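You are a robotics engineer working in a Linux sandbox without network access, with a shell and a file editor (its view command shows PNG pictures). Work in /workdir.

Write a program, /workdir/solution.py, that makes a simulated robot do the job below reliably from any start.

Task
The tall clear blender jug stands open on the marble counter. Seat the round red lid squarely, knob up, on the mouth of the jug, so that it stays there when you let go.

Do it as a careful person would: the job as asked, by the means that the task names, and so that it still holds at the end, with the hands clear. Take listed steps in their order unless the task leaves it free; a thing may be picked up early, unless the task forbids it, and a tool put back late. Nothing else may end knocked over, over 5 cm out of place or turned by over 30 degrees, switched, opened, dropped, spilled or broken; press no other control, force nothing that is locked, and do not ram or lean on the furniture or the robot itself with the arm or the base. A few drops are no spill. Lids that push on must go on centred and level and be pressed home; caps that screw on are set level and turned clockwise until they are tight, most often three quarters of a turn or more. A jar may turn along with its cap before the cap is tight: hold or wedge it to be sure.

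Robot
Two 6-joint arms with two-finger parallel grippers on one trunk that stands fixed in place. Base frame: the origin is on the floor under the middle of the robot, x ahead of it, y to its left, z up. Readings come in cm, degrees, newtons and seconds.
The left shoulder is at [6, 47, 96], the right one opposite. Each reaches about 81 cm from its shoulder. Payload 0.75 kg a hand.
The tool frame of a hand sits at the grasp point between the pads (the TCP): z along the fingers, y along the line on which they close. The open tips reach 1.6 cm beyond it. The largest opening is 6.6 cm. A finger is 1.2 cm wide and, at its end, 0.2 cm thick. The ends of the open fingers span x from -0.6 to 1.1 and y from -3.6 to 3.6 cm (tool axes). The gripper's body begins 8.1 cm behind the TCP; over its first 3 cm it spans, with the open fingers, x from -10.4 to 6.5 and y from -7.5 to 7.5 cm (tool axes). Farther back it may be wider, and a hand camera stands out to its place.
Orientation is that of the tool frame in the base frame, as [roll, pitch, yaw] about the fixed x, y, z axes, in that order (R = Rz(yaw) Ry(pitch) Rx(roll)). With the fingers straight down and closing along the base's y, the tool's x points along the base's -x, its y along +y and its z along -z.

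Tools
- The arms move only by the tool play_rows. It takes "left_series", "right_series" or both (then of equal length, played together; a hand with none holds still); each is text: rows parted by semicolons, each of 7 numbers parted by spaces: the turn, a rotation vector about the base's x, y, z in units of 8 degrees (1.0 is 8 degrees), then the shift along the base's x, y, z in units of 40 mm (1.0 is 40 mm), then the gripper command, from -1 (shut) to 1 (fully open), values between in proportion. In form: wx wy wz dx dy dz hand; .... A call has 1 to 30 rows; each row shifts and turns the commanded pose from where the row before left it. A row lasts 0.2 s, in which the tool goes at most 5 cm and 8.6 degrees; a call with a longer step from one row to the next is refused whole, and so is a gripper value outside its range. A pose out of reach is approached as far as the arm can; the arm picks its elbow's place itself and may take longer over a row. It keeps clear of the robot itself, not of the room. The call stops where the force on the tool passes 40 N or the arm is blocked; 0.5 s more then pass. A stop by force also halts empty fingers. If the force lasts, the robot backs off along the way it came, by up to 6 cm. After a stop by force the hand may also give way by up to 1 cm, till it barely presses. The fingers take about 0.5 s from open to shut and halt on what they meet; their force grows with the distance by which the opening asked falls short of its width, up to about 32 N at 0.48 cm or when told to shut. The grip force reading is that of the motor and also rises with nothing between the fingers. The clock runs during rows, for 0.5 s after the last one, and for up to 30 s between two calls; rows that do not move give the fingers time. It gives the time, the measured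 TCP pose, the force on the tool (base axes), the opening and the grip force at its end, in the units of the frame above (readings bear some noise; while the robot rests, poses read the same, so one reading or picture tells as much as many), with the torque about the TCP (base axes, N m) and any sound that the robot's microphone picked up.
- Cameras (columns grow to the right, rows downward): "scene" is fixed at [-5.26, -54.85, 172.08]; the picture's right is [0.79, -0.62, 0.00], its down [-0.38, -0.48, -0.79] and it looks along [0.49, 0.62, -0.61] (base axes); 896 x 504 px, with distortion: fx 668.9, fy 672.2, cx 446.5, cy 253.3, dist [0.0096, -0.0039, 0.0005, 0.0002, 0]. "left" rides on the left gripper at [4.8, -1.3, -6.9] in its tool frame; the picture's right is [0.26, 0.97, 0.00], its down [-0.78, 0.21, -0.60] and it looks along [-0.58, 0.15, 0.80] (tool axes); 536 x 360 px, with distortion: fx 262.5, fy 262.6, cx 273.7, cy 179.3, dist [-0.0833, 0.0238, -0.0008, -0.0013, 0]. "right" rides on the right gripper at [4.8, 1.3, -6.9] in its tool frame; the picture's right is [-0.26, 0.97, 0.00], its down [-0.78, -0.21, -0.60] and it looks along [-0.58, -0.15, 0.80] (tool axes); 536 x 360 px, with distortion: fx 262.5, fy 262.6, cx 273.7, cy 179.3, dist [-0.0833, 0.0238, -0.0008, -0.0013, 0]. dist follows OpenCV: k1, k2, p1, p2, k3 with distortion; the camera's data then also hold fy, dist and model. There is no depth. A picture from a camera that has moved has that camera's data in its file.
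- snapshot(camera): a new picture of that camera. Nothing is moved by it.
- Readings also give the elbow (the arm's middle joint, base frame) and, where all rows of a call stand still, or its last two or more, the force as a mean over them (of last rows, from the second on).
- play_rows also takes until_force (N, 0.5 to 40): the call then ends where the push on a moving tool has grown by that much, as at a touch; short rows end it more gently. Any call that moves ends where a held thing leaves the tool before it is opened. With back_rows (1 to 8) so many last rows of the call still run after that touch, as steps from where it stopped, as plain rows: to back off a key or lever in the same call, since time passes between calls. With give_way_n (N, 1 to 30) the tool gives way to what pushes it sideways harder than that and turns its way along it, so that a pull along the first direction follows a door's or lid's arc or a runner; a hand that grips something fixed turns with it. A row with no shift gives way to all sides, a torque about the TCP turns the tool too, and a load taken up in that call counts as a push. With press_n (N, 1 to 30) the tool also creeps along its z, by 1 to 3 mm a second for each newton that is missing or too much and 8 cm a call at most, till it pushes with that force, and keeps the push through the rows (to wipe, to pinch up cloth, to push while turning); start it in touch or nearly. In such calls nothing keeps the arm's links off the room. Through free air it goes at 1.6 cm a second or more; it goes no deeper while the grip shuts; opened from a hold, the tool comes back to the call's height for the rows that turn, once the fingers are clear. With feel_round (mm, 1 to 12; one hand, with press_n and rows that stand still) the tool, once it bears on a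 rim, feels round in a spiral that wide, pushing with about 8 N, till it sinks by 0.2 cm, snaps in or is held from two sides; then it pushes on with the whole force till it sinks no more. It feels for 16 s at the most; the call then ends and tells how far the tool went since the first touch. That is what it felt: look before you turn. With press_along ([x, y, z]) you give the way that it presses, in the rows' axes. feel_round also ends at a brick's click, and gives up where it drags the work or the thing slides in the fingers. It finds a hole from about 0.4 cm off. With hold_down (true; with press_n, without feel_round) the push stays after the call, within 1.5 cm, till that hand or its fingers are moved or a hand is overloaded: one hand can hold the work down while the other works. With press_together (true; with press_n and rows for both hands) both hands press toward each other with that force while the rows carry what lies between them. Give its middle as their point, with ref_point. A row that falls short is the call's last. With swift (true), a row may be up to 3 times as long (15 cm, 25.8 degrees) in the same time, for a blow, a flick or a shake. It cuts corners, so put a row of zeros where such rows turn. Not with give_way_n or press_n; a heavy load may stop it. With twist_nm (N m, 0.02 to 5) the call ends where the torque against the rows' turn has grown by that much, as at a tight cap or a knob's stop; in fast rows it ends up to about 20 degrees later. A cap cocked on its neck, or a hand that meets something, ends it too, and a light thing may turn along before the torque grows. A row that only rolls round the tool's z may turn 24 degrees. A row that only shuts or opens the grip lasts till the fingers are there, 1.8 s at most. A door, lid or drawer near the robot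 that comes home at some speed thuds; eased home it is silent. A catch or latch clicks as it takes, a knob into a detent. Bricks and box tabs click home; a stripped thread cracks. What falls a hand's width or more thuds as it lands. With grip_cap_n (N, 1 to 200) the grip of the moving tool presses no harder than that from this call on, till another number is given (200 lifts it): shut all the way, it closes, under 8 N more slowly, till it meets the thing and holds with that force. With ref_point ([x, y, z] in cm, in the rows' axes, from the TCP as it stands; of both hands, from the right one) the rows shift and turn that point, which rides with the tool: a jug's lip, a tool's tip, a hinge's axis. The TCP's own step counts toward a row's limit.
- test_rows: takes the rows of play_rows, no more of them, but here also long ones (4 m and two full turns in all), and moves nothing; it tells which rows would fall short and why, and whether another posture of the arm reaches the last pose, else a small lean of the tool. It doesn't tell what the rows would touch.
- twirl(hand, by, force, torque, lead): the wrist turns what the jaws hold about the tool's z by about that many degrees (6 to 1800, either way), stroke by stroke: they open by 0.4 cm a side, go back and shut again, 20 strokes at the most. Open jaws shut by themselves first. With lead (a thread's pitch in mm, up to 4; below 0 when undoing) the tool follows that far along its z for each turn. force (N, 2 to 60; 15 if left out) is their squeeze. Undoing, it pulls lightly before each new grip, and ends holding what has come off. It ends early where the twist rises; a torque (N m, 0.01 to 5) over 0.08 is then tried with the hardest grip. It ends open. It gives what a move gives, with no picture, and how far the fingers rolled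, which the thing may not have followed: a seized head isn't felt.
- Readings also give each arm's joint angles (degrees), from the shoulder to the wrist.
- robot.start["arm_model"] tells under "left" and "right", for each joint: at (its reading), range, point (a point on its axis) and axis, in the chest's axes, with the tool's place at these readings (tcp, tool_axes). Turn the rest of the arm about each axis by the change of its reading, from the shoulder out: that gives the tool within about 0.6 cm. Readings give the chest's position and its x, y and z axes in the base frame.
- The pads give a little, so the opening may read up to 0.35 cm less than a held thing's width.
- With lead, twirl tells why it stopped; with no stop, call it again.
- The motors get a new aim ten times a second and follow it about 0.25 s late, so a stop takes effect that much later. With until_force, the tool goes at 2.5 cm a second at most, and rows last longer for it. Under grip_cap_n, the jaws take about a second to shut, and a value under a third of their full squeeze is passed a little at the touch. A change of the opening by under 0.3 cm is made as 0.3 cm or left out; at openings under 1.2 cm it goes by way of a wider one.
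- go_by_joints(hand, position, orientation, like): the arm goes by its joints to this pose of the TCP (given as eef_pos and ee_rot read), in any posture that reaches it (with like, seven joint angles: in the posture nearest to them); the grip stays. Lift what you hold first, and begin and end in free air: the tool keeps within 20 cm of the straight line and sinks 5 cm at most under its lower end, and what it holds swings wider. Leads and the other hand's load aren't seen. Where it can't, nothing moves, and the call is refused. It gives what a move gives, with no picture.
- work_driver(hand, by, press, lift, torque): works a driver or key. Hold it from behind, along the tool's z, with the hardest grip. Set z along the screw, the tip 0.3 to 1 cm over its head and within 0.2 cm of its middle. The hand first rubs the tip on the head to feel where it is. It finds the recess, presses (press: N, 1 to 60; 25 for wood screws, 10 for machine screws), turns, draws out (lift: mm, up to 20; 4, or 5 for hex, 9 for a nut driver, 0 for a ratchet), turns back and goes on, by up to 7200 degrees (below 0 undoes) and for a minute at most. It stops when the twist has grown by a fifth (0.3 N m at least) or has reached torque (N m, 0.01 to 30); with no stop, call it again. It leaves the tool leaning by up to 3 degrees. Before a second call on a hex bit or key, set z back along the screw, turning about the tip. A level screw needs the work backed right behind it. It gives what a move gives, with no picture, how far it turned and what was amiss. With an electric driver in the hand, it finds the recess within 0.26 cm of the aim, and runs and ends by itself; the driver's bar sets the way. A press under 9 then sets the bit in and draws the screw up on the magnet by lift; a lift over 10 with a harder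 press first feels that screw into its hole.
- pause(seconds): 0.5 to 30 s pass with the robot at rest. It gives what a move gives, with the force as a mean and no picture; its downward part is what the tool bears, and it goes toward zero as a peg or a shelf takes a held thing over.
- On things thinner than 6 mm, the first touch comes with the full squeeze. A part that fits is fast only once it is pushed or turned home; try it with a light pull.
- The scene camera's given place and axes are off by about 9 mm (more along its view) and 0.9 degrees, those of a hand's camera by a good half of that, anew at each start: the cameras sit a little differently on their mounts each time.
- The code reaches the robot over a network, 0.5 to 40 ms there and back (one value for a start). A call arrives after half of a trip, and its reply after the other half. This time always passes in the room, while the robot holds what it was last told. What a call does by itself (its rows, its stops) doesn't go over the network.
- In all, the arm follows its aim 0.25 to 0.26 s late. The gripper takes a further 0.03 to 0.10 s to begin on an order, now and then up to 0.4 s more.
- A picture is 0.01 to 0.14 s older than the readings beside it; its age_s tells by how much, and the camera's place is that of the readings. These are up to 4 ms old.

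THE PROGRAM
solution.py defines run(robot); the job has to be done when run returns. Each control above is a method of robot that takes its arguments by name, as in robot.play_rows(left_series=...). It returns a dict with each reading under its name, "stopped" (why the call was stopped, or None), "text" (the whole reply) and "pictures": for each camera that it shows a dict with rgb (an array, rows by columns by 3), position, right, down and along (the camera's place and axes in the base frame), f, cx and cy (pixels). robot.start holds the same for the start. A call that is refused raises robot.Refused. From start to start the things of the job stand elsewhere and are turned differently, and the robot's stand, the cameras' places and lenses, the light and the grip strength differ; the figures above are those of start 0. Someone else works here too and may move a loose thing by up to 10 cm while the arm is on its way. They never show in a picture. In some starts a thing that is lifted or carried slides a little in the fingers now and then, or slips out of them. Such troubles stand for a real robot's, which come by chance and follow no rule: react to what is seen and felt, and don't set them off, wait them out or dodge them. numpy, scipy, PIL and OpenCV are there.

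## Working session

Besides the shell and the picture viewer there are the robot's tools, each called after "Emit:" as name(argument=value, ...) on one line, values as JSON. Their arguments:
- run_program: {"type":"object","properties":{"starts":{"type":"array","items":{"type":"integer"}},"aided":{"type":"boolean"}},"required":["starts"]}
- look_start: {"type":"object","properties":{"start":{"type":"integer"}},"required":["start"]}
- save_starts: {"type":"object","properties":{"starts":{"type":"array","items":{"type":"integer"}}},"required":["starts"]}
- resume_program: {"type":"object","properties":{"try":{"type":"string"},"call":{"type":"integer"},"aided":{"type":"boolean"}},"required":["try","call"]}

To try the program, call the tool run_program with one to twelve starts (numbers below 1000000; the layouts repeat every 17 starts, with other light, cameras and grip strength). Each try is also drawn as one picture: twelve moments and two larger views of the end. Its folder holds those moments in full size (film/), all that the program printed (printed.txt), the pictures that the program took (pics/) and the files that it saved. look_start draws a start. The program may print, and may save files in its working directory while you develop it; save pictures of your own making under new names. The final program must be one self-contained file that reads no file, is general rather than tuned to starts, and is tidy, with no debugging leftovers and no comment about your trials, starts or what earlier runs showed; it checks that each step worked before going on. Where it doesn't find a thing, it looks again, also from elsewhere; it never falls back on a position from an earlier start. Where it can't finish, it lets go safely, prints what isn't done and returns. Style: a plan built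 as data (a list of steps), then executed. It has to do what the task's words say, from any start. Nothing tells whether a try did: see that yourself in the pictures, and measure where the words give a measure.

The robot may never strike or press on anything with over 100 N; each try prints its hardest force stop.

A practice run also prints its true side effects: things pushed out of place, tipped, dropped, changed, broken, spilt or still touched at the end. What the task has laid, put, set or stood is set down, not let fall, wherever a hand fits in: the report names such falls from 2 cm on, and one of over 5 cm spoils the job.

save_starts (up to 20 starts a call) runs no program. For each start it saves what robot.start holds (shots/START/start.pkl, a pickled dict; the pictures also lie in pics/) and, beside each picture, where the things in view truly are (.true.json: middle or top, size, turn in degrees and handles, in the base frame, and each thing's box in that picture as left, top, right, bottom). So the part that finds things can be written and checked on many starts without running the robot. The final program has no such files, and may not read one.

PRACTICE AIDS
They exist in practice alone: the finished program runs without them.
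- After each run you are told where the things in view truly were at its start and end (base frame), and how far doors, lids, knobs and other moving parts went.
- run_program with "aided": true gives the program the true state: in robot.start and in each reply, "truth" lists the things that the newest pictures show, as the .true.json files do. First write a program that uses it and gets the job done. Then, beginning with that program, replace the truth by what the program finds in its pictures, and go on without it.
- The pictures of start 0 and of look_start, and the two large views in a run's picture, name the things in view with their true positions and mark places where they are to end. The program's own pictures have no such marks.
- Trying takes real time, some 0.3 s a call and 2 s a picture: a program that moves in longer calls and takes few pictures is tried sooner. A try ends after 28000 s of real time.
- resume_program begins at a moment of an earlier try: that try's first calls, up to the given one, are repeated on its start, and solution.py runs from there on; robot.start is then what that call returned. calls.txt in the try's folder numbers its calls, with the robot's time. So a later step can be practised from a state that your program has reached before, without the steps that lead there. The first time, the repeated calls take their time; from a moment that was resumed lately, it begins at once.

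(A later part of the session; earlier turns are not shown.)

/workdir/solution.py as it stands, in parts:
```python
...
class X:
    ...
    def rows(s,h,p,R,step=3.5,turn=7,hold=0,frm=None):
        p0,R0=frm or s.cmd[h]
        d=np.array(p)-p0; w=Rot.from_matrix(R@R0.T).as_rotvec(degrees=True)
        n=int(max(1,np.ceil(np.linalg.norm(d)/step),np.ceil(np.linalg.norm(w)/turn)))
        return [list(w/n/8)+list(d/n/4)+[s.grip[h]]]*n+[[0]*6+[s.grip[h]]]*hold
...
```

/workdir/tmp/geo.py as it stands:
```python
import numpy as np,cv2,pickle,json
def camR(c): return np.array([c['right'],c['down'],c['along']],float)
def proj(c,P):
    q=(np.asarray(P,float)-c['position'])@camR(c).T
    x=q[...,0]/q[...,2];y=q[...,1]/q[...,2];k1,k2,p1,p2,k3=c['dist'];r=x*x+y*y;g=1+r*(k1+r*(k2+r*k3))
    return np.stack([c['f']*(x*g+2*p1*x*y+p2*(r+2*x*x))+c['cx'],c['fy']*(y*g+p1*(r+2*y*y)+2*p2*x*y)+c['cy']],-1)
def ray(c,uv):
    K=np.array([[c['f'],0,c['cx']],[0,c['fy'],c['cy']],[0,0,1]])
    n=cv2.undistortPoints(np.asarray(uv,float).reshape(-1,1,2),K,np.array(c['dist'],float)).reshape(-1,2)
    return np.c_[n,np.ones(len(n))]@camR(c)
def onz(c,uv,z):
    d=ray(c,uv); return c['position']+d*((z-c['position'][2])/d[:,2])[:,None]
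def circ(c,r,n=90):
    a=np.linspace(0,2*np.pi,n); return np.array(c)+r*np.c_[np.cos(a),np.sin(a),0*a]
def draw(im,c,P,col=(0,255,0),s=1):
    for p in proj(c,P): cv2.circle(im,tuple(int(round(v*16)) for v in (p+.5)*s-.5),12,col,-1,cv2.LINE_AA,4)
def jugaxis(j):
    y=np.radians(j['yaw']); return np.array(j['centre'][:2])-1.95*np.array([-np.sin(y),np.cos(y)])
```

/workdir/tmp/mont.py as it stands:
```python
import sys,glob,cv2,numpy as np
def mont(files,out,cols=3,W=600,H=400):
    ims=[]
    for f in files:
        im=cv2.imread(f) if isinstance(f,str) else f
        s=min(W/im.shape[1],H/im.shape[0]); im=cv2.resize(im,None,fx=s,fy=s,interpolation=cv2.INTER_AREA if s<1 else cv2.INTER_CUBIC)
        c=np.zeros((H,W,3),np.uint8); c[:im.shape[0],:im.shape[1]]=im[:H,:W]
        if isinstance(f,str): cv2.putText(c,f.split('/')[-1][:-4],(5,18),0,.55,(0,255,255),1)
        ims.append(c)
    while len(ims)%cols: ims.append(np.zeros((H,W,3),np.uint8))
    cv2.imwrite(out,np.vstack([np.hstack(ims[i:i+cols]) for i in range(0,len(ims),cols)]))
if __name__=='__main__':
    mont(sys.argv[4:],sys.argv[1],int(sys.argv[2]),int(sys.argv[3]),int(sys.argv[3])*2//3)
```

```bash
cd /workdir; cat > lib1.py <<'E'
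import numpy as np, pickle, cv2
from scipy.spatial.transform import Rotation as Rot
SH={'left':np.array([6,47,96.]),'right':np.array([6,-47,96.])}
def frame(az,tilt,roll=0):
    a,t=np.radians([az,tilt])
    z=np.array([np.sin(t)*np.cos(a),np.sin(t)*np.sin(a),-np.cos(t)]); y=np.array([-np.sin(a),np.cos(a),0])
    return np.column_stack([np.cross(y,z),y,z])@Rot.from_euler('z',roll,degrees=True).as_matrix()
def pose(r,h): return np.array(r[h+'_eef_pos'],float),Rot.from_euler('xyz',r[h+'_ee_rot'],degrees=True).as_matrix()
def azim(h,p): return np.degrees(np.arctan2(p[1]-SH[h][1],p[0]-SH[h][0]))
class X:
    def __init__(s,robot):
        s.robot=robot; s.r=robot.start; s.grip={'left':1,'right':1}; s.cmd={h:pose(s.r,h) for h in SH}; s.log=[]; s.T={}; s.upd(s.r); s.out=open('trace.txt','w')
    def say(s,*a): print(*a,file=s.out,flush=True)
    def upd(s,r):
        for t in r.get('truth',[]): s.T[t['name']]=t
    @property
    def lid(s): return np.array(s.T['blender lid']['centre'])
    @property
    def jug(s):
        j=s.T['blender jug']; y=np.radians(j['yaw']); return np.array([*(np.array(j['centre'][:2])-1.95*np.array([-np.sin(y),np.cos(y)])),110.5])
    def play(s,h,rows,**k):
        for i in range(0,len(rows),30):
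            s.r=s.robot.play_rows(**{h+'_series':';'.join(' '.join('%.5f'%v for v in r) for r in rows[i:i+30])},**k)
            if s.r['stopped']: break
        return s.r
    def move(s,h,p,R=None,step=3.,turn=6,hold=0,**k):
        p0,R0=s.cmd[h]; R=R0 if R is None else R; p=np.array(p,float)
        d=p-p0; w=Rot.from_matrix(R@R0.T).as_rotvec(degrees=True)
        n=int(max(1,np.ceil(np.linalg.norm(d)/step),np.ceil(np.linalg.norm(w)/turn)))
        r=s.play(h,[list(w/n/8)+list(d/n/4)+[s.grip[h]]]*n+[[0]*6+[s.grip[h]]]*hold,**k)
        q,Q=pose(r,h)
        s.cmd[h]=(p,R)
        if r['stopped']:
            f=np.clip((q-p0)@d/max(d@d,1e-9),0,1); s.cmd[h]=(p0+f*d,Rot.from_rotvec(w*f,degrees=True).as_matrix()@R0)
        s.say('%.1f'%r['t'],h,'to',np.round(p,2),'err',(q-p).round(2),Rot.from_matrix(Q@R.T).as_rotvec(degrees=True).round(1),'F',r[h+'_wrist_force'],'J',r[h+'_joint angles'],'op',r[h+'_opening'],r['stopped'] or '')
        return r
    def by(s,h,d,**k): return s.move(h,s.cmd[h][0]+d,**k)
    def goto(s,h,p,R=None,n=2,tol=.25,**k):
        p=np.array(p,float); s.move(h,p,R,**k)
        for i in range(n):
            e=p-pose(s.r,h)[0]
            if np.linalg.norm(e)<tol: break
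            s.by(h,.7*e)
    def hand(s,h,g,**k):
        s.grip[h]=g; r=s.play(h,[[0]*6+[g]]*3,**k); s.say(h,'grip',r[h+'_opening'],r[h+'_grasp_force'],r[h+'_eef_pos']); return r
    def snap(s,c,tag=''):
        r=s.robot.snapshot(camera=c); s.upd(r)
        seen={t['name']:t for t in r.get('truth',[]) if 'blender' in t['name']}
        s.log.append(dict(tag=tag,cam=c,pic=r['pictures'][c],truth=seen,read={k:v for k,v in s.r.items() if k not in('pictures','truth','text')}))
        s.say('snap',len(s.log)-1,tag,c,[(n[8:],t.get('centre'),t.get('tilt')) for n,t in seen.items()])
    def save(s): pickle.dump(s.log,open('log.pkl','wb'))
def pick(x,h,R,tag):
    for tries in range(3):
        x.hand(h,1)
        up=np.array([0,0,2.1])
        x.move(h,x.lid+up-20*R[:,2],R); x.snap(h,tag+'_far')
        x.move(h,x.lid+up-10*R[:,2],R); x.snap(h,tag+'_mid')
        for i in range(4):
            l=x.lid; x.goto(h,l+up-4.5*R[:,2]); x.snap(h,tag+'_near')
            if np.linalg.norm(l-x.lid)<.2: break
        x.by(h,x.lid+up+[0,0,.8]-pose(x.r,h)[0],step=1); x.snap(h,tag+'_over')
        e=x.lid-pose(x.r,h)[0]
        x.by(h,[e[0],e[1],-3],step=.3,until_force=5); x.snap(h,tag+'_touch')
        x.hand(h,-1); x.snap(h,tag+'_shut')
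        x.move(h,pose(x.r,h)[0]+[0,0,5],step=1); x.snap(h,tag+'_lifted')
        if x.r[h+'_opening']>4: return True
def run(robot):
    x=X(robot)
    try: job(x)
    finally: x.save()
def job(x):
    x.move('right',[18,-42,116],frame(15,20))
    x.move('right',[18,-22,114],frame(20,40))
    x.snap('scene','clear')
    pick(x,'right',frame(azim('right',x.lid)-22,40),'pickR')
    x.move('right',[20,-8,97],frame(50,40)); x.snap('right','carryR')
    x.move('right',[9,-2,92],frame(62,40)); x.snap('right','carryR')
    x.by('right',[0,0,-10],step=.4,until_force=5); x.snap('right','deck')
    x.hand('right',1); p,R=x.cmd['right']
    x.move('right',p-4*R[:,2]+[0,0,3],step=1.5); x.snap('right','deckfree'); lid=x.lid
    x.move('right',[8,-14,110],frame(60,40))
    x.move('right',[15,-12,122],frame(35,45)); x.snap('right','survey')
    x.move('right',[15,-2,120],frame(20,48)); x.snap('right','survey')
    x.snap('scene','survey')
    for i in range(3):
        j=x.jug; R=frame(azim('right',j),48); x.move('right',j-R@[-5,-1.2,19.1],R); x.snap('right','jug')
        if np.linalg.norm(j-x.jug)<.3: break
    x.move('left',[15,35,116],frame(-30,30))
    x.move('left',[5,18,104],frame(-60,45))
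    pick(x,'left',frame(-62,46),'pickL')
    j=x.jug; R=frame(azim('left',j),46); u=R[:,2]*[1,1,0]; u/=np.linalg.norm(u)
    x.move('left',[14,12,112],frame(-55,46)); x.snap('left','carryL')
    x.move('left',j-18*u+[0,0,10],R); x.snap('left','carryL'); x.snap('right','pre')
    x.move('left',x.jug+[0,0,9],R); x.snap('right','above')
    for gap in (4,4,2.5,1.5,1):
        x.by('left',.8*(x.jug+[0,0,gap+2]-x.lid),step=1); x.snap('right','gap')
    x.snap('scene','gap'); x.snap('left','gap')
    e=x.jug-x.lid
    x.by('left',[e[0]*.5,e[1]*.5,-4],step=.3,until_force=4); x.snap('right','touch')
    x.hand('left',1); x.snap('right','open'); p,R=x.cmd['left']
    x.move('left',p-4*R[:,2]+[0,0,3],step=1.5); x.snap('right','free'); x.snap('left','free')
    x.by('left',-14*u); x.snap('right','end'); x.snap('left','end'); x.snap('scene','end')
    print('offset',(x.lid-x.jug).round(2),x.T['blender lid']['tilt'])
E
cp lib1.py solution.py
```

```text
(no output)
```

Emit:
run_program(starts=[3,9], aided=true)

```text
start 3: the program ran to its end; ended at 91 s after 120 calls; force stops 0; side effects: blender lid on the floor; blender lid was dropped, not set down; picture: runs/006_start3/film.png
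truly, at the start (base frame, cm): blender lid middle [49.5, -14.4, 92.0], turned -151.0 degrees; blender jug middle [52.9, 3.0, 100.3], turned -90.0 degrees; wine bottle middle [50.5, -49.5, 106.3], turned -90.0 degrees; kitchen roll middle [50.0, -37.0, 102.7], turned -90.0 degrees; wine cooler middle [50.5, -49.5, 99.5], turned -90.0 degrees; kitchen roll stand middle [50.0, -37.0, 106.7], turned -90.0 degrees; pale green towel middle [50.3, 41.5, 90.7], its own corners [[41.8, 63.2, 90.7], [41.8, 19.8, 90.7], [58.8, 19.9, 90.7], [58.7, 63.1, 90.7]], 100% lying open; white tray middle [50.3, 42.5, 91.3], turned -90.0 degrees; mini oven door middle [63.3, 41.2, 106.1], turned to 0.0 degrees (shut 0.0, open 80.0); air fryer heat dial middle [64.7, -39.5, 114.0], turned to 0.0 degrees (shut 0.0, open 270.0); sandwich press switch middle [66.0, 30.0, 119.1], turned to -0.0 degrees (shut 0.0, open 20.0); water box tap button middle [40.4, 80.5, 95.7], slid to -0.0 (shut 0.0, open 0.4); microwave start key middle [62.6, -24.8, 106.5], slid to -0.0 (shut 0.0, open 0.3); water box middle [50.0, 80.5, 104.5], turned -90.0 degrees; microwave stop key middle [62.6, -24.8, 102.5], slid to -0.0 (shut 0.0, open 0.3); mini oven heat dial middle [62.2, 20.7, 111.0], turned to 0.0 degrees (shut 0.0, open 250.0)
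truly, at the end (base frame, cm): blender jug middle [52.9, 3.0, 100.3], turned -90.0 degrees; mini oven heat dial middle [62.2, 20.7, 111.0], turned to 0.0 degrees (shut 0.0, open 250.0); mini oven mode dial middle [62.2, 20.7, 104.0], turned to 0.0 degrees (shut 0.0, open 120.0); sandwich press switch middle [66.0, 30.0, 119.1], turned to -0.0 degrees (shut 0.0, open 20.0); microwave door middle [64.0, -4.1, 103.6], turned to 0.0 degrees (shut 0.0, open 92.0); microwave start key middle [62.6, -24.8, 106.5], slid to -0.0 (shut 0.0, open 0.3); mini oven timer middle [62.2, 20.7, 97.0], turned to 0.0 degrees (shut 0.0, open 240.0); microwave stop key middle [62.6, -24.8, 102.5], slid to -0.0 (shut 0.0, open 0.3); kitchen roll middle [50.0, -37.0, 102.7], turned -90.0 degrees; microwave time dial middle [62.2, -24.8, 95.8], turned to 0.0 degrees (shut 0.0, open 300.0); mini oven door middle [63.3, 41.2, 106.1], turned to 0.0 degrees (shut 0.0, open 80.0); kitchen roll stand middle [50.0, -37.0, 106.7], turned -90.0 degrees; air fryer heat dial middle [64.7, -39.5, 114.0], turned to 0.0 degrees (shut 0.0, open 270.0); round baking tray middle [79.0, -14.0, 117.8], turned -90.0 degrees; sandwich press lid middle [75.0, 37.5, 124.1], turned to -0.0 degrees (shut 0.0, open 48.0); pale green towel middle [50.3, 41.5, 90.7], its own corners [[41.8, 63.2, 90.7], [41.8, 19.8, 90.7], [58.8, 19.9, 90.7], [58.7, 63.1, 90.7]], 100% lying open
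truly, parts that move: mini oven door turns from 0 (shut) to 80 (open) degrees: 0 at the start, 0 to 0 on the way, 0 at the end; air fryer heat dial turns from 0 (shut) to 270 (open) degrees: 0 at the start, 0 to 0 on the way, 0 at the end; sandwich press switch turns from 0 (shut) to 20 (open) degrees: -0 at the start, -0 to -0 on the way, -0 at the end; water box tap button slides from 0 (shut) to 4 (open) mm: -0 at the start, -0 to -0 on the way, -0 at the end; microwave start key slides from 0 (shut) to 3 (open) mm: -0 at the start, -0 to -0 on the way, -0 at the end; microwave stop key slides from 0 (shut) to 3 (open) mm: -0 at the start, -0 to -0 on the way, -0 at the end; mini oven heat dial turns from 0 (shut) to 250 (open) degrees: 0 at the start, 0 to 0 on the way, 0 at the end; mini oven mode dial turns from 0 (shut) to 120 (open) degrees: 0 at the start, 0 to 0 on the way, 0 at the end
offset [ -20.85   34.8  -108.5 ] 180

start 9: the program ran to its end; ended at 126 s after 151 calls; force stops 9, the hardest at 48 N; side effects: blender jug tipped; blender jug was pushed out of place; picture: runs/006_start9/film.png
truly, at the start (base frame, cm): blender lid middle [45.5, -10.0, 92.0], turned 130.0 degrees; blender jug middle [46.4, 14.9, 100.3], turned 147.0 degrees; wine bottle cap middle [45.5, -39.5, 121.1], turned -90.0 degrees; wine bottle middle [45.5, -39.5, 106.3], turned -90.0 degrees; wine cooler middle [45.5, -39.5, 99.5], turned -90.0 degrees; kitchen roll middle [45.0, -27.0, 102.7], turned -90.0 degrees; pale green towel middle [45.3, 51.5, 90.7], its own corners [[36.8, 73.2, 90.7], [36.8, 29.8, 90.7], [53.8, 29.9, 90.7], [53.7, 73.1, 90.7]], 100% lying open; white tray middle [45.3, 52.5, 91.3], turned -90.0 degrees; mini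 oven door middle [58.3, 51.2, 106.1], turned to 0.0 degrees (shut 0.0, open 80.0); air fryer timer middle [59.7, -39.5, 114.0], turned to 0.0 degrees (shut 0.0, open 240.0); mini oven heat dial middle [57.2, 30.7, 111.0], turned to 0.0 degrees (shut 0.0, open 250.0); kitchen roll stand middle [45.0, -27.0, 106.7], turned -90.0 degrees; mini oven mode dial middle [57.2, 30.7, 104.0], turned to 0.0 degrees (shut 0.0, open 120.0); air fryer heat dial middle [59.7, -29.5, 114.0], turned to 0.0 degrees (shut 0.0, open 270.0); mini oven timer middle [57.2, 30.7, 97.0], turned to 0.0 degrees (shut 0.0, open 240.0); air fryer basket middle [66.4, -34.5, 97.8], slid to 0.0 (shut 0.0, open 19.0)
truly, at the end (base frame, cm): blender lid middle [47.7, -10.8, 92.0], turned 140.0 degrees; blender jug middle [43.7, 10.6, 94.3], turned -171.0 degrees; microwave start key middle [57.7, -14.8, 106.5], slid to -0.0 (shut 0.0, open 0.3); microwave door middle [59.0, 5.9, 103.6], turned to 0.0 degrees (shut 0.0, open 92.0); microwave stop key middle [57.7, -14.8, 102.5], slid to -0.0 (shut 0.0, open 0.3); round baking tray middle [74.0, -4.0, 117.8], turned -90.0 degrees; kitchen roll middle [45.0, -27.0, 102.7], turned -90.0 degrees; air fryer heat dial middle [59.7, -29.5, 114.0], turned to 0.0 degrees (shut 0.0, open 270.0); microwave time dial middle [57.2, -14.8, 95.8], turned to 0.0 degrees (shut 0.0, open 300.0); wine bottle cap middle [45.5, -39.5, 121.1], turned -90.0 degrees; kitchen roll stand middle [45.0, -27.0, 106.7], turned -90.0 degrees; microwave middle [74.5, 2.0, 103.0], turned -90.0 degrees; mini oven heat dial middle [57.2, 30.7, 111.0], turned to 0.0 degrees (shut 0.0, open 250.0); water glass middle [69.2, 43.4, 152.4], turned -93.0 degrees; air fryer timer middle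 [59.7, -39.5, 114.0], turned to 0.0 degrees (shut 0.0, open 240.0); wine bottle middle [45.5, -39.5, 106.3], turned -90.0 degrees
truly, parts that move: mini oven door turns from 0 (shut) to 80 (open) degrees: 0 at the start, 0 to 0 on the way, 0 at the end; air fryer timer turns from 0 (shut) to 240 (open) degrees: 0 at the start, 0 to 0 on the way, 0 at the end; mini oven heat dial turns from 0 (shut) to 250 (open) degrees: 0 at the start, 0 to 0 on the way, 0 at the end; mini oven mode dial turns from 0 (shut) to 120 (open) degrees: 0 at the start, 0 to 0 on the way, 0 at the end; air fryer heat dial turns from 0 (shut) to 270 (open) degrees: 0 at the start, 0 to 0 on the way, 0 at the end; mini oven timer turns from 0 (shut) to 240 (open) degrees: 0 at the start, 0 to 0 on the way, 0 at the end; air fryer basket slides from 0 (shut) to 190 (open) mm: 0 at the start, 0 to 0 on the way, 0 at the end; microwave start key slides from 0 (shut) to 3 (open) mm: -0 at the start, -0 to -0 on the way, -0 at the end
offset [  4.31 -23.33 -18.5 ] 0
```

```bash
cd /workdir; cut -c1-175 runs/006_start3/trace.txt | sed -e 's/stopped in row.*/STOP/' -e 's/ J \[[^]]*\]//' | sed -n '8,75p' | grep -v '^snap.*jug.*XX' | cut -c1-135
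```

```text
snap 2 pickR_mid right [('lid', [49.5, -14.4, 92.0], 0), ('jug', [52.9, 3.0, 100.3], 0)]
8.8 right to [ 46.7  -15.14  97.55] err [-0.65 -0.17 -0.53] [-0.9  0.3  0.1] F [-10.6, -10.0, -0.8] op 6.6 
9.5 right to [ 47.16 -15.02  97.92] err [-0.52  0.   -0.51] [-0.5 -0.   0.1] F [-12.0, -11.2, -2.8] op 6.6 
snap 3 pickR_near right [('lid', [53.9, -21.8, 92.0], 0), ('jug', [52.9, 3.0, 100.3], 0)]
10.7 right to [ 51.1  -22.54  97.55] err [-0.15  0.18 -1.55] [-1.2  1.   0.1] F [13.9, 10.2, -0.3] op 6.6 
11.4 right to [ 51.21 -22.67  98.63] err [-0.51  0.05 -2.26] [-1.4  1.7  0.1] F [-1.8, -0.9, -10.5] op 6.6 
12.1 right to [ 51.49 -22.61  99.45] err [-0.45  0.   -2.26] [-1.4  1.7  0.1] F [-0.8, -1.2, -10.0] op 6.6 
snap 4 pickR_near right [('lid', [53.9, -21.8, 92.0], 0), ('jug', [52.9, 3.0, 100.3], 0)]
13.4 right to [ 54.35 -21.8   97.16] err [-0.63 -0.1  -0.63] [-0.5  0.4  0. ] F [-13.6, -6.9, -1.4] op 6.6 
snap 5 pickR_over right [('lid', [53.9, -21.8, 92.0], 0), ('jug', [52.9, 3.0, 100.3], 0)]
15.1 right to [ 54.53 -21.7   94.16] err [-0.56  0.01  1.71] [-0.4  0.4  0.3] F [-5.8, -2.1, -3.2] op 6.6 STOP
snap 6 pickR_touch right [('lid', [53.9, -21.8, 92.0], 0), ('jug', [52.9, 3.0, 100.3], 0)]
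right grip 0.0 25.6 [53.88, -21.82, 95.78]
snap 7 pickR_shut right [('lid', [53.9, -21.8, 92.0], 0), ('jug', [52.9, 3.0, 100.3], 0)]
18.2 right to [ 53.88 -21.82 100.78] err [-0.35 -0.18 -1.32] [-1.4  1.8 -0. ] F [-1.0, -0.3, -10.1] op 0.0 
snap 8 pickR_lifted right [('lid', [53.9, -21.8, 92.0], 0), ('jug', [52.9, 3.0, 100.3], 0)]
right grip 6.6 0.0 [53.61, -21.92, 99.71]
21.4 right to [ 41.47 -25.09 109.42] err [0.19 0.34 0.26] [-0.4  0.4 -0.1] F [11.0, 7.0, 5.8] op 6.6 
snap 9 pickR_far right [('lid', [53.9, -21.8, 92.0], 0), ('jug', [52.9, 3.0, 100.3], 0)]
22.7 right to [ 47.69 -23.45 101.76] err [-0.56  0.04  1.12] [-0.  -0.1  0.1] F [-3.0, -1.2, 3.5] op 6.6 
snap 10 pickR_mid right [('lid', [53.9, -21.8, 92.0], 0), ('jug', [52.9, 3.0, 100.3], 0)]
23.7 right to [ 51.1  -22.54  97.55] err [-0.75 -0.19  0.5 ] [-0.4  0.4  0.1] F [-12.5, -7.6, -1.9] op 6.6 
24.4 right to [ 51.63 -22.41  97.2 ] err [-0.65 -0.2   0.51] [-0.3  0.3 -0.1] F [-13.5, -7.2, -1.3] op 6.6 
snap 11 pickR_near right [('lid', [53.9, -21.8, 92.0], 0), ('jug', [52.9, 3.0, 100.3], 0)]
25.9 right to [ 54.55 -21.6   94.39] err [-0.79 -0.27  0.46] [-0.2  0.6 -0.2] F [-13.8, -7.8, 0.7] op 6.6 
snap 12 pickR_over right [('lid', [53.9, -21.8, 92.0], 0), ('jug', [52.9, 3.0, 100.3], 0)]
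27.7 right to [ 54.69 -21.53  91.39] err [-0.54 -0.24  2.72] [-0.4  0.1 -0.3] F [-1.1, -0.9, -1.9] op 6.6 STOP
snap 13 pickR_touch right [('lid', [53.9, -21.8, 92.0], 0), ('jug', [52.9, 3.0, 100.3], 0)]
right grip 4.6 33.2 [54.1, -21.79, 94.1]
snap 14 pickR_shut right [('lid', [53.7, -21.2, 92.0], 0), ('jug', [52.9, 3.0, 100.3], 0)]
30.5 right to [ 54.1  -21.79  99.1 ] err [-0.42 -0.27 -1.58] [-1.5  1.9 -0.2] F [-1.0, -1.4, -10.8] op 4.6 
snap 15 pickR_lifted right [('lid', [53.3, -21.6, 95.5], 1), ('jug', [52.9, 3.0, 100.3], 0)]
33.7 right to [20. -8. 97.] err [-0.01 -0.04  0.52] [-0.7 -0.  -0.2] F [3.2, 8.8, -0.5] op 4.6 
snap 16 carryR right [('lid', [19.3, -7.5, 95.3], 1), ('jug', [52.9, 3.0, 100.3], 0)]
35.2 right to [ 9. -2. 92.] err [ 0.08 -0.68  0.67] [-0.5 -0.3 -0.4] F [2.0, -12.6, 0.9] op 4.6 
snap 17 carryR right [('lid', [8.1, -2.3, 90.3], 1), ('jug', [52.9, 3.0, 100.3], 0)]
36.6 right to [ 9. -2. 82.] err [-0.08 -0.44  9.67] [-0.9 -0.4 -0.1] F [0.4, -1.9, -5.8] op 4.6 STOP
snap 18 deck right [('lid', [7.9, -2.0, 89.3], 0), ('jug', [52.9, 3.0, 100.3], 0)]
right grip 6.6 0.2 [8.91, -2.42, 91.69]
39.6 right to [ 7.79 -4.27 97.73] err [-0.09 -0.39 -0.54] [-1.9 -0.6 -0.3] F [1.4, -0.9, -9.8] op 6.6 
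snap 19 deckfree right [('lid', [7.9, -2.0, 85.3], 0), ('jug', [52.9, 3.0, 100.3], 0)]
41.3 right to [  8. -14. 110.] err [-0.16  0.1  -0.08] [-1.1 -0.6 -0.3] F [1.0, 1.3, -7.9] op 6.6 
42.8 right to [ 15. -12. 122.] err [-0.48  0.03  0.57] [-0.5 -0.2  0.7] F [1.1, -11.0, -12.9] op 6.6 
snap 20 survey right [('lid', [7.9, -2.0, 85.3], 0), ('jug', [52.9, 3.0, 100.3], 0)]
44.2 right to [ 15.  -2. 120.] err [-0.32 -0.03  0.56] [-0.9 -0.4  0.5] F [3.4, -18.3, -14.7] op 6.6 
snap 21 survey right [('lid', [7.9, -2.0, 85.3], 0), ('jug', [52.9, 3.0, 100.3], 0)]
snap 22 survey scene [('lid', [7.9, -2.0, 85.3], 0), ('jug', [52.9, 3.0, 100.3], 0)]
46.7 right to [ 38.33  -9.24 119.56] err [-0.4  -0.1   0.36] [-0.6  0.4  0.2] F [-10.1, -10.4, -9.9] op 6.6 
snap 23 jug right [('lid', [7.9, -2.0, 85.3], 0), ('jug', [52.9, 3.0, 100.3], 0)]
48.9 left to [ 15.  35. 116.] err [-0.25 -0.17  0.14] [0.  0.1 0.3] F [0.3, -5.6, 8.9] op 6.6 
51.0 left to [  5.  18. 104.] err [-0.07  0.19  0.44] [-0.4  0.3  0.4] F [0.1, -1.5, 7.7] op 6.6 
left grip 6.6 0.0 [4.88, 18.11, 104.36]
53.2 left to [  1.15  10.7  101.29] err [ 0.18  0.6  -0.38] [ 0.7 -0.7  0.5] F [5.9, 10.6, -2.4] op 6.6 
snap 24 pickL_far left [('lid', [7.9, -2.0, 85.3], 0), ('jug', [52.9, 3.0, 100.3], 0)]
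54.5 left to [ 4.52  4.35 94.35] err [-0.1   0.61 -0.36] [ 0.7 -0.4 -0.2] F [1.7, 13.0, 0.9] op 6.6 
snap 25 pickL_mid left [('lid', [7.9, -2.0, 85.3], 0), ('jug', [52.9, 3.0, 100.3], 0)]
55.5 left to [ 6.38  0.86 90.53] err [-0.27  0.63 -0.34] [ 0.7 -0.4 -0.1] F [1.4, 12.5, 3.0] op 6.6 
56.2 left to [ 6.57  0.42 90.76] err [-0.19  0.54 -0.42] [ 0.6 -0.5 -0.2] F [0.6, 14.3, 1.2] op 6.6 
snap 26 pickL_near left [('lid', [7.9, -2.0, 85.3], 0), ('jug', [52.9, 3.0, 100.3], 0)]
57.5 left to [ 8.09 -2.54 88.62] err [-0.17  0.61 -0.51] [ 0.8 -0.4 -0.2] F [0.9, 13.2, 4.8] op 6.6 
snap 27 pickL_over left [('lid', [7.9, -2.0, 85.3], 0), ('jug', [52.9, 3.0, 100.3], 0)]
59.8 left to [ 8.07 -2.61 85.62] err [-0.14  0.3   1.23] [0.1 0.1 0.3] F [1.0, 0.6, -0.5] op 6.6 STOP
snap 28 pickL_touch left [('lid', [7.9, -2.0, 85.3], 1), ('jug', [52.9, 3.0, 100.3], 0)]
left grip 4.36 32.8 [7.9, -2.33, 86.93]
snap 29 pickL_shut left [('lid', [8.4, -1.9, 85.3], 0), ('jug', [52.9, 3.0, 100.3], 0)]
62.8 left to [ 7.9  -2.33 91.93] err [-0.03  0.66 -1.41] [ 2.2 -0.5 -0.3] F [1.5, 3.0, -9.6] op 4.22 
snap 30 pickL_lifted left [('lid', [8.5, -0.7, 88.8], 4), ('jug', [52.9, 3.0, 100.3], 0)]
65.3 left to [ 14.  12. 112.] err [-0.24 -0.23 -0.53] [ 1.8 -0.1 -0.3] F [-1.5, -0.3, -10.1] op 4.08 
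```

```bash
cd /workdir; sed -e 's/stopped in row.*/STOP/' -e 's/ J \[[^]]*\]//' runs/006_start9/trace.txt | sed -n '4,30p' | cut -c1-135
```

```text
right grip 6.61 0.0 [17.97, -22.09, 113.73]
6.3 right to [ 33.51 -14.63 109.42] err [-0.55 -0.09 -0.49] [-0.6 -0.2 -0. ] F [-5.3, -9.4, -4.7] op 6.61 
snap 1 pickR_far right [('lid', [45.5, -10.0, 92.0], 0), ('jug', [46.4, 14.9, 100.3], 0)]
7.7 right to [ 39.5  -12.32 101.76] err [-0.36 -0.17 -0.42] [-0.6 -0.   0.1] F [-5.5, -5.5, 1.1] op 6.61 
snap 2 pickR_mid right [('lid', [45.5, -10.0, 92.0], 0), ('jug', [46.4, 14.9, 100.3], 0)]
8.6 right to [ 42.8  -11.04  97.55] err [-0.42 -0.33 -0.55] [-0.9  0.2  0. ] F [-8.4, -9.8, -0.1] op 6.61 
9.3 right to [ 43.1  -10.81  97.93] err [-0.31 -0.18 -0.41] [-0.4 -0.2  0.1] F [-8.4, -10.2, -2.3] op 6.61 
snap 3 pickR_near right [('lid', [45.5, -10.0, 92.0], 0), ('jug', [46.4, 14.9, 100.3], 0)]
10.6 right to [45.81 -9.82 95.31] err [-0.44 -0.18 -0.38] [-0.6  0.1 -0.2] F [-9.7, -9.5, 1.7] op 6.61 
snap 4 pickR_over right [('lid', [45.6, -10.0, 92.0], 0), ('jug', [46.4, 14.9, 100.3], 0)]
11.9 right to [46.04 -9.82 92.31] err [-0.51 -0.09  2.59] [-0.9 -0.2  0.4] F [-4.8, -5.4, -2.1] op 6.58 STOP
snap 5 pickR_touch right [('lid', [45.8, -9.8, 92.0], 0), ('jug', [46.4, 14.9, 100.3], 0)]
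right grip 0.0 22.7 [45.42, -9.62, 95.27]
snap 6 pickR_shut right [('lid', [45.8, -10.0, 92.0], 0), ('jug', [46.4, 14.9, 100.3], 0)]
15.1 right to [ 45.42  -9.62 100.27] err [ 0.03 -0.18 -1.62] [-2.1  1.4 -0.4] F [1.4, 0.8, -8.3] op 0.0 
snap 7 pickR_lifted right [('lid', [45.8, -10.1, 92.0], 0), ('jug', [46.4, 14.9, 100.3], 0)]
right grip 6.58 0.0 [45.41, -9.78, 98.85]
18.4 right to [ 33.81 -14.73 109.42] err [ 0.08  0.46 -0.2 ] [-1.   0.3 -0.2] F [8.3, 11.3, 3.1] op 6.58 
snap 8 pickR_far right [('lid', [45.8, -10.1, 92.0], 0), ('jug', [46.4, 14.9, 100.3], 0)]
19.7 right to [ 39.8  -12.42 101.76] err [-0.41 -0.16  0.73] [-0.3 -0.1 -0.2] F [-4.0, -4.3, 2.0] op 6.58 
snap 9 pickR_mid right [('lid', [45.8, -10.1, 92.0], 0), ('jug', [46.4, 14.9, 100.3], 0)]
20.6 right to [ 43.1  -11.14  97.55] err [-0.57 -0.33  0.41] [-0.7  0.3 -0.2] F [-7.9, -10.6, -0.2] op 6.58 
21.3 right to [ 43.5  -10.91  97.26] err [-0.52 -0.24  0.4 ] [-0.7  0.3 -0.2] F [-8.5, -8.8, -0.5] op 6.58 
snap 10 pickR_near right [('lid', [45.8, -10.1, 92.0], 0), ('jug', [46.4, 14.9, 100.3], 0)]
22.8 right to [46.32 -9.86 94.5 ] err [-0.72 -0.3   0.45] [-0.5  0.3 -0.4] F [-9.1, -9.6, 1.4] op 6.58 
snap 11 pickR_over right [('lid', [45.8, -10.1, 92.0], 0), ('jug', [46.4, 14.9, 100.3], 0)]
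24.2 right to [46.52 -9.8  91.5 ] err [-0.65 -0.19  3.37] [-0.8 -0.5  0.6] F [-1.2, -2.4, -0.6] op 6.58 STOP
```

```bash
cd /workdir; cat > tmp/show.py <<'E'
import sys,pickle,cv2,numpy as np
sys.path.insert(0,'tmp')
from mont import mont
from geo import *
def load(run): return pickle.load(open(f'runs/{run}/log.pkl','rb'))
def im(e,over=True):
    c=e['pic']; i=c['rgb'][:,:,::-1].copy()
    if over:
        t=e['truth']
        if 'blender lid' in t:
            l=np.array(t['blender lid']['centre']); draw(i,c,circ(l+[0,0,.2],6.9)); draw(i,c,circ(l+[0,0,2],2.3,40))
        if 'blender jug' in t: draw(i,c,circ([*jugaxis(t['blender jug']),110.5],6.6,50),(255,255,0))
    cv2.putText(i,e['tag'],(5,15),0,.5,(0,255,255),1)
    return i
if __name__=='__main__':
    ims=[]
    for a in sys.argv[3:]:
        run,idx=a.split(':'); L=load(run)
        ims+=[im(L[int(k)]) for k in idx.split(',')]
    mont(ims,'tmp/m.png',int(sys.argv[1]),int(sys.argv[2]),int(sys.argv[2])*360//536)
E
python3 tmp/show.py 3 536 006_start3:13,14,23,26,28,29,30,31 006_start9:1,3,5,6; sed -e 's/stopped in row.*/STOP/' -e 's/ J \[[^]]*\]//' runs/006_start3/trace.txt | sed -n '76,82p' | cut -c1-135
```

```text
snap 31 carryL left [('lid', [14.7, 13.6, 109.3], 6), ('jug', [52.9, 3.0, 100.3], 0)]
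67.5 left to [ 38.09  15.59 120.5 ] err [-9.68 -1.26 -3.02] [ 0.  -0.1 -4.2] F [0.1, 1.2, -3.0] op 0.0 STOP
snap 32 carryL left [('lid', [41.1, 27.9, 7.5], 77), ('jug', [52.9, 3.0, 100.3], 0)]
snap 33 pre right [('lid', [40.6, 28.4, 7.4], 80), ('jug', [52.9, 3.0, 100.3], 0)]
70.3 left to [ 50.95   3.   119.5 ] err [-0.82  0.4   0.06] [-0.2 -0.4 -0.1] F [3.5, -3.8, 5.7] op 0.0 
snap 34 above right [('lid', [30.1, 37.8, 2.0], 180), ('jug', [52.9, 3.0, 100.3], 0)]
73.2 left to [ 67.63 -24.84 211.1 ] err [-17.5   28.25 -91.73] [ 0.2  0.1 -0.1] F [-5.0, 4.3, -3.0] op 0.0 Traceback (most recent call last):
  File "/workdir/tmp/show.py", line 19, in <module>
    ims+=[im(L[int(k)]) for k in idx.split(',')]
          ~~^^^^^^^^^^^
  File "/workdir/tmp/show.py", line 12, in im
    if 'blender jug' in t: draw(i,c,circ([*jugaxis(t['blender jug']),110.5],6.6,50),(255,255,0))
                           ~~~~^^^^^^^^^^^^^^^^^^^^^^^^^^^^^^^^^^^^^^^^^^^^^^^^^^^^^^^^^^^^^^^^^
  File "/workdir/tmp/geo.py", line 16, in draw
    for p in proj(c,P): cv2.circle(im,tuple(int(round(v*16)) for v in (p+.5)*s-.5),12,col,-1,cv2.LINE_AA,4)
                        ~~~~~~~~~~^^^^^^^^^^^^^^^^^^^^^^^^^^^^^^^^^^^^^^^^^^^^^^^^^^^^^^^^^^^^^^^^^^^^^^^^^
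cv2.error: OpenCV(4.12.0) :-1: error: (-5:Bad argument) in function 'circle'
> Overload resolution failed:
>  - Can't parse 'center'. Sequence item with index 0 has a wrong type
>  - Can't parse 'center'. Sequence item with index 0 has a wrong type
```

View /workdir/tmp/m.png

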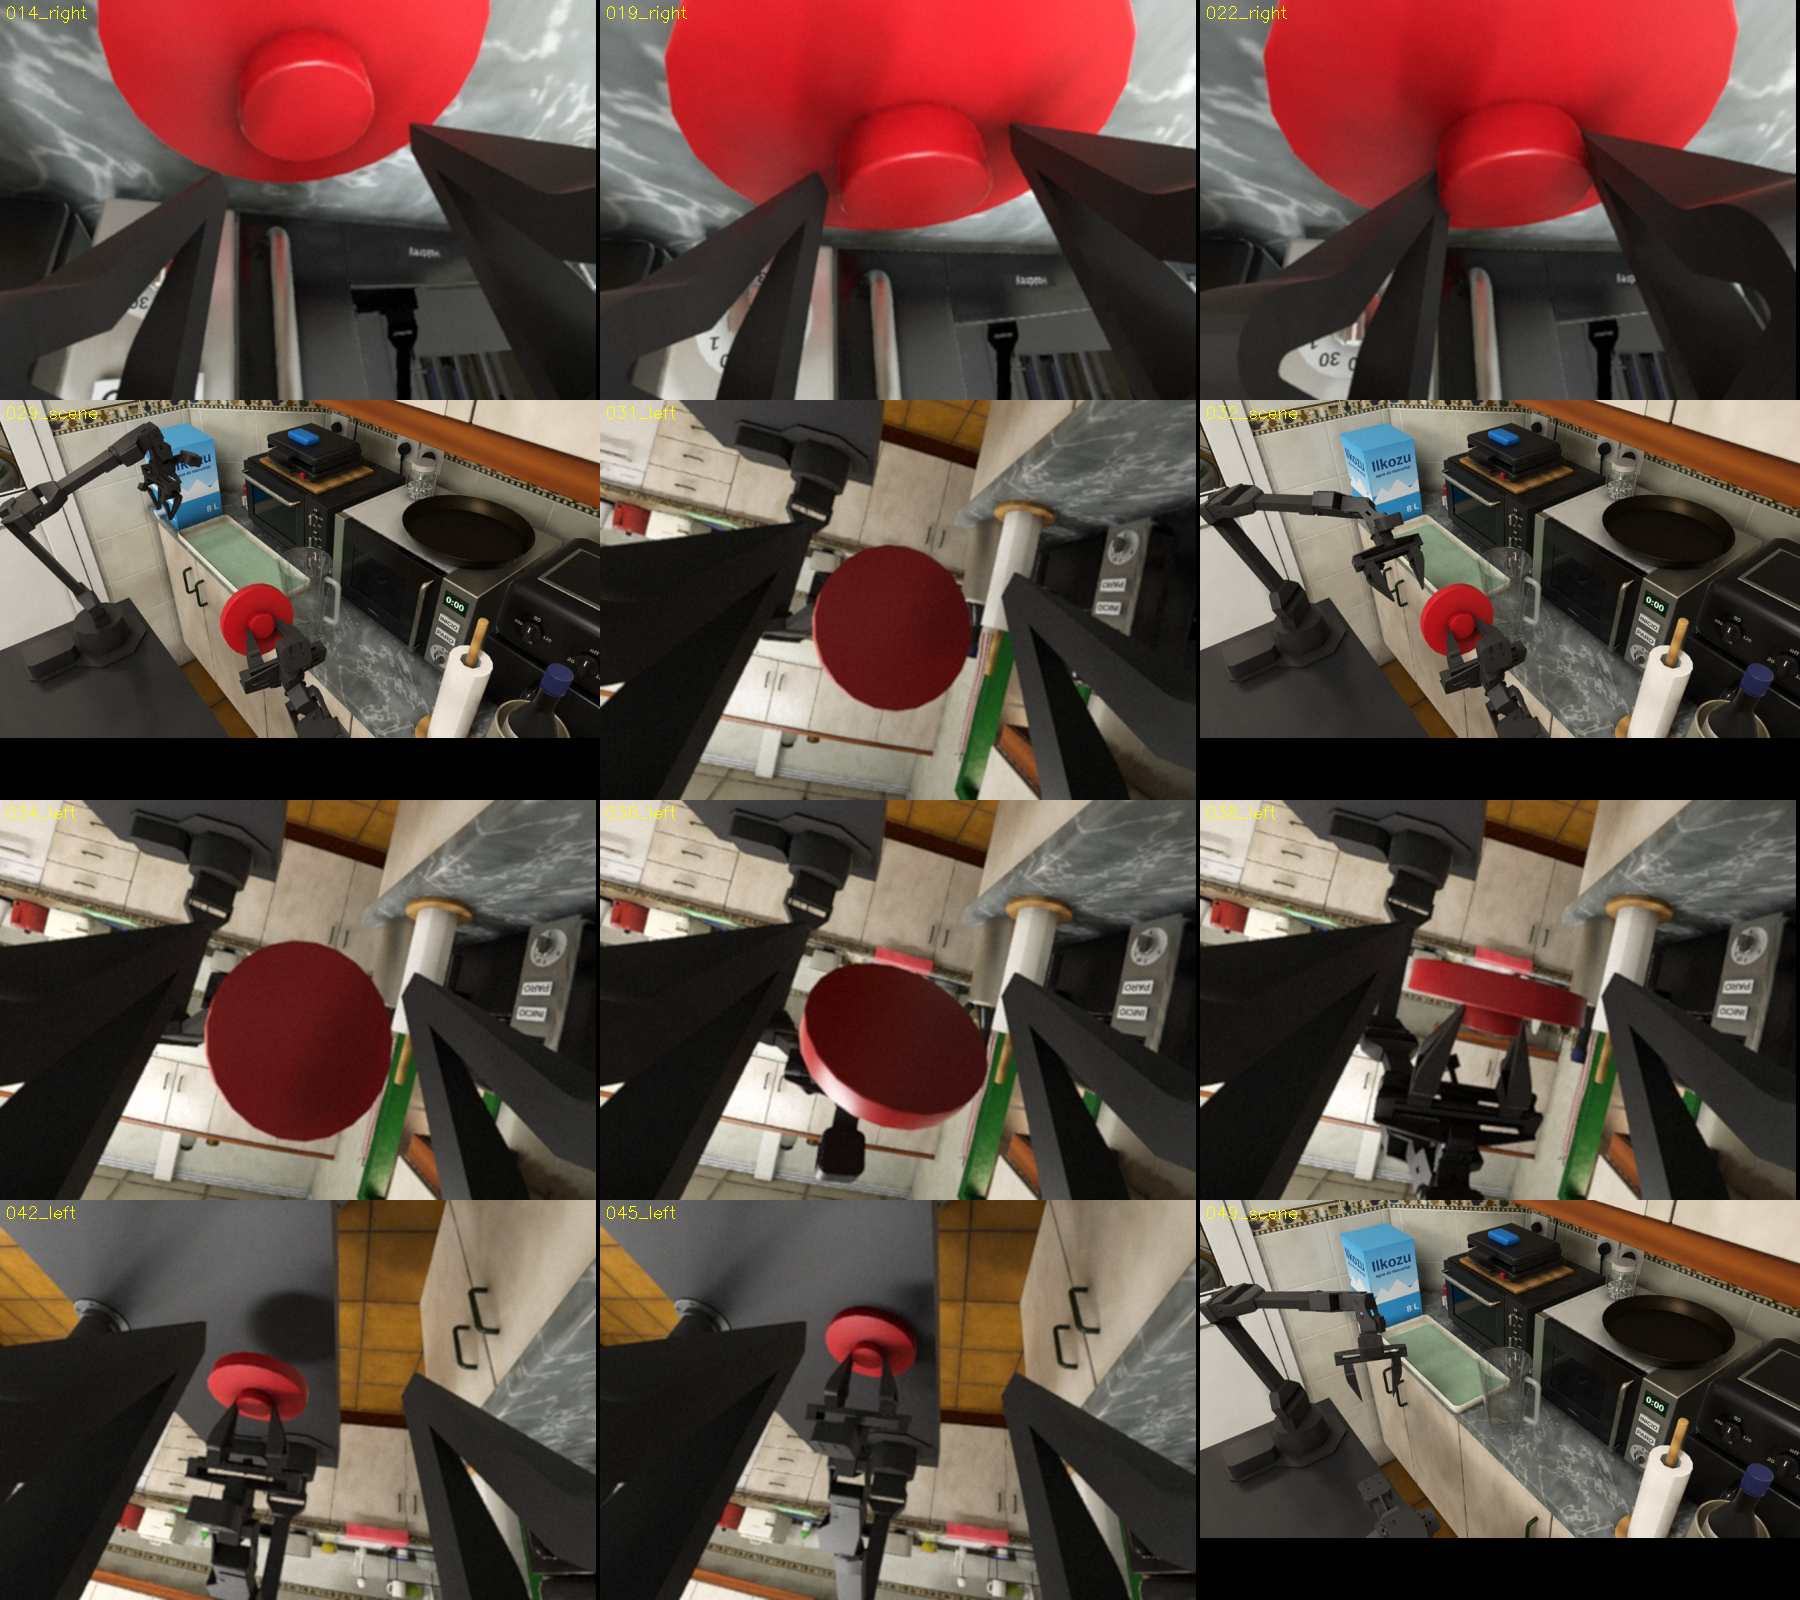

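```bash
cd /workdir; python3 - <<'E'
s=open('tmp/geo.py').read()
s=s.replace("for p in proj(c,P): cv2","for p in np.clip(proj(c,P[(P-c['position'])@c['along']>.5]),-999,9999): cv2")
open('tmp/geo.py','w').write(s)
E
python3 tmp/show.py 3 536 006_start3:13,14,23,26,28,29,30,31 006_start9:1,3,5,6 && echo ok
```

```text
ok
```

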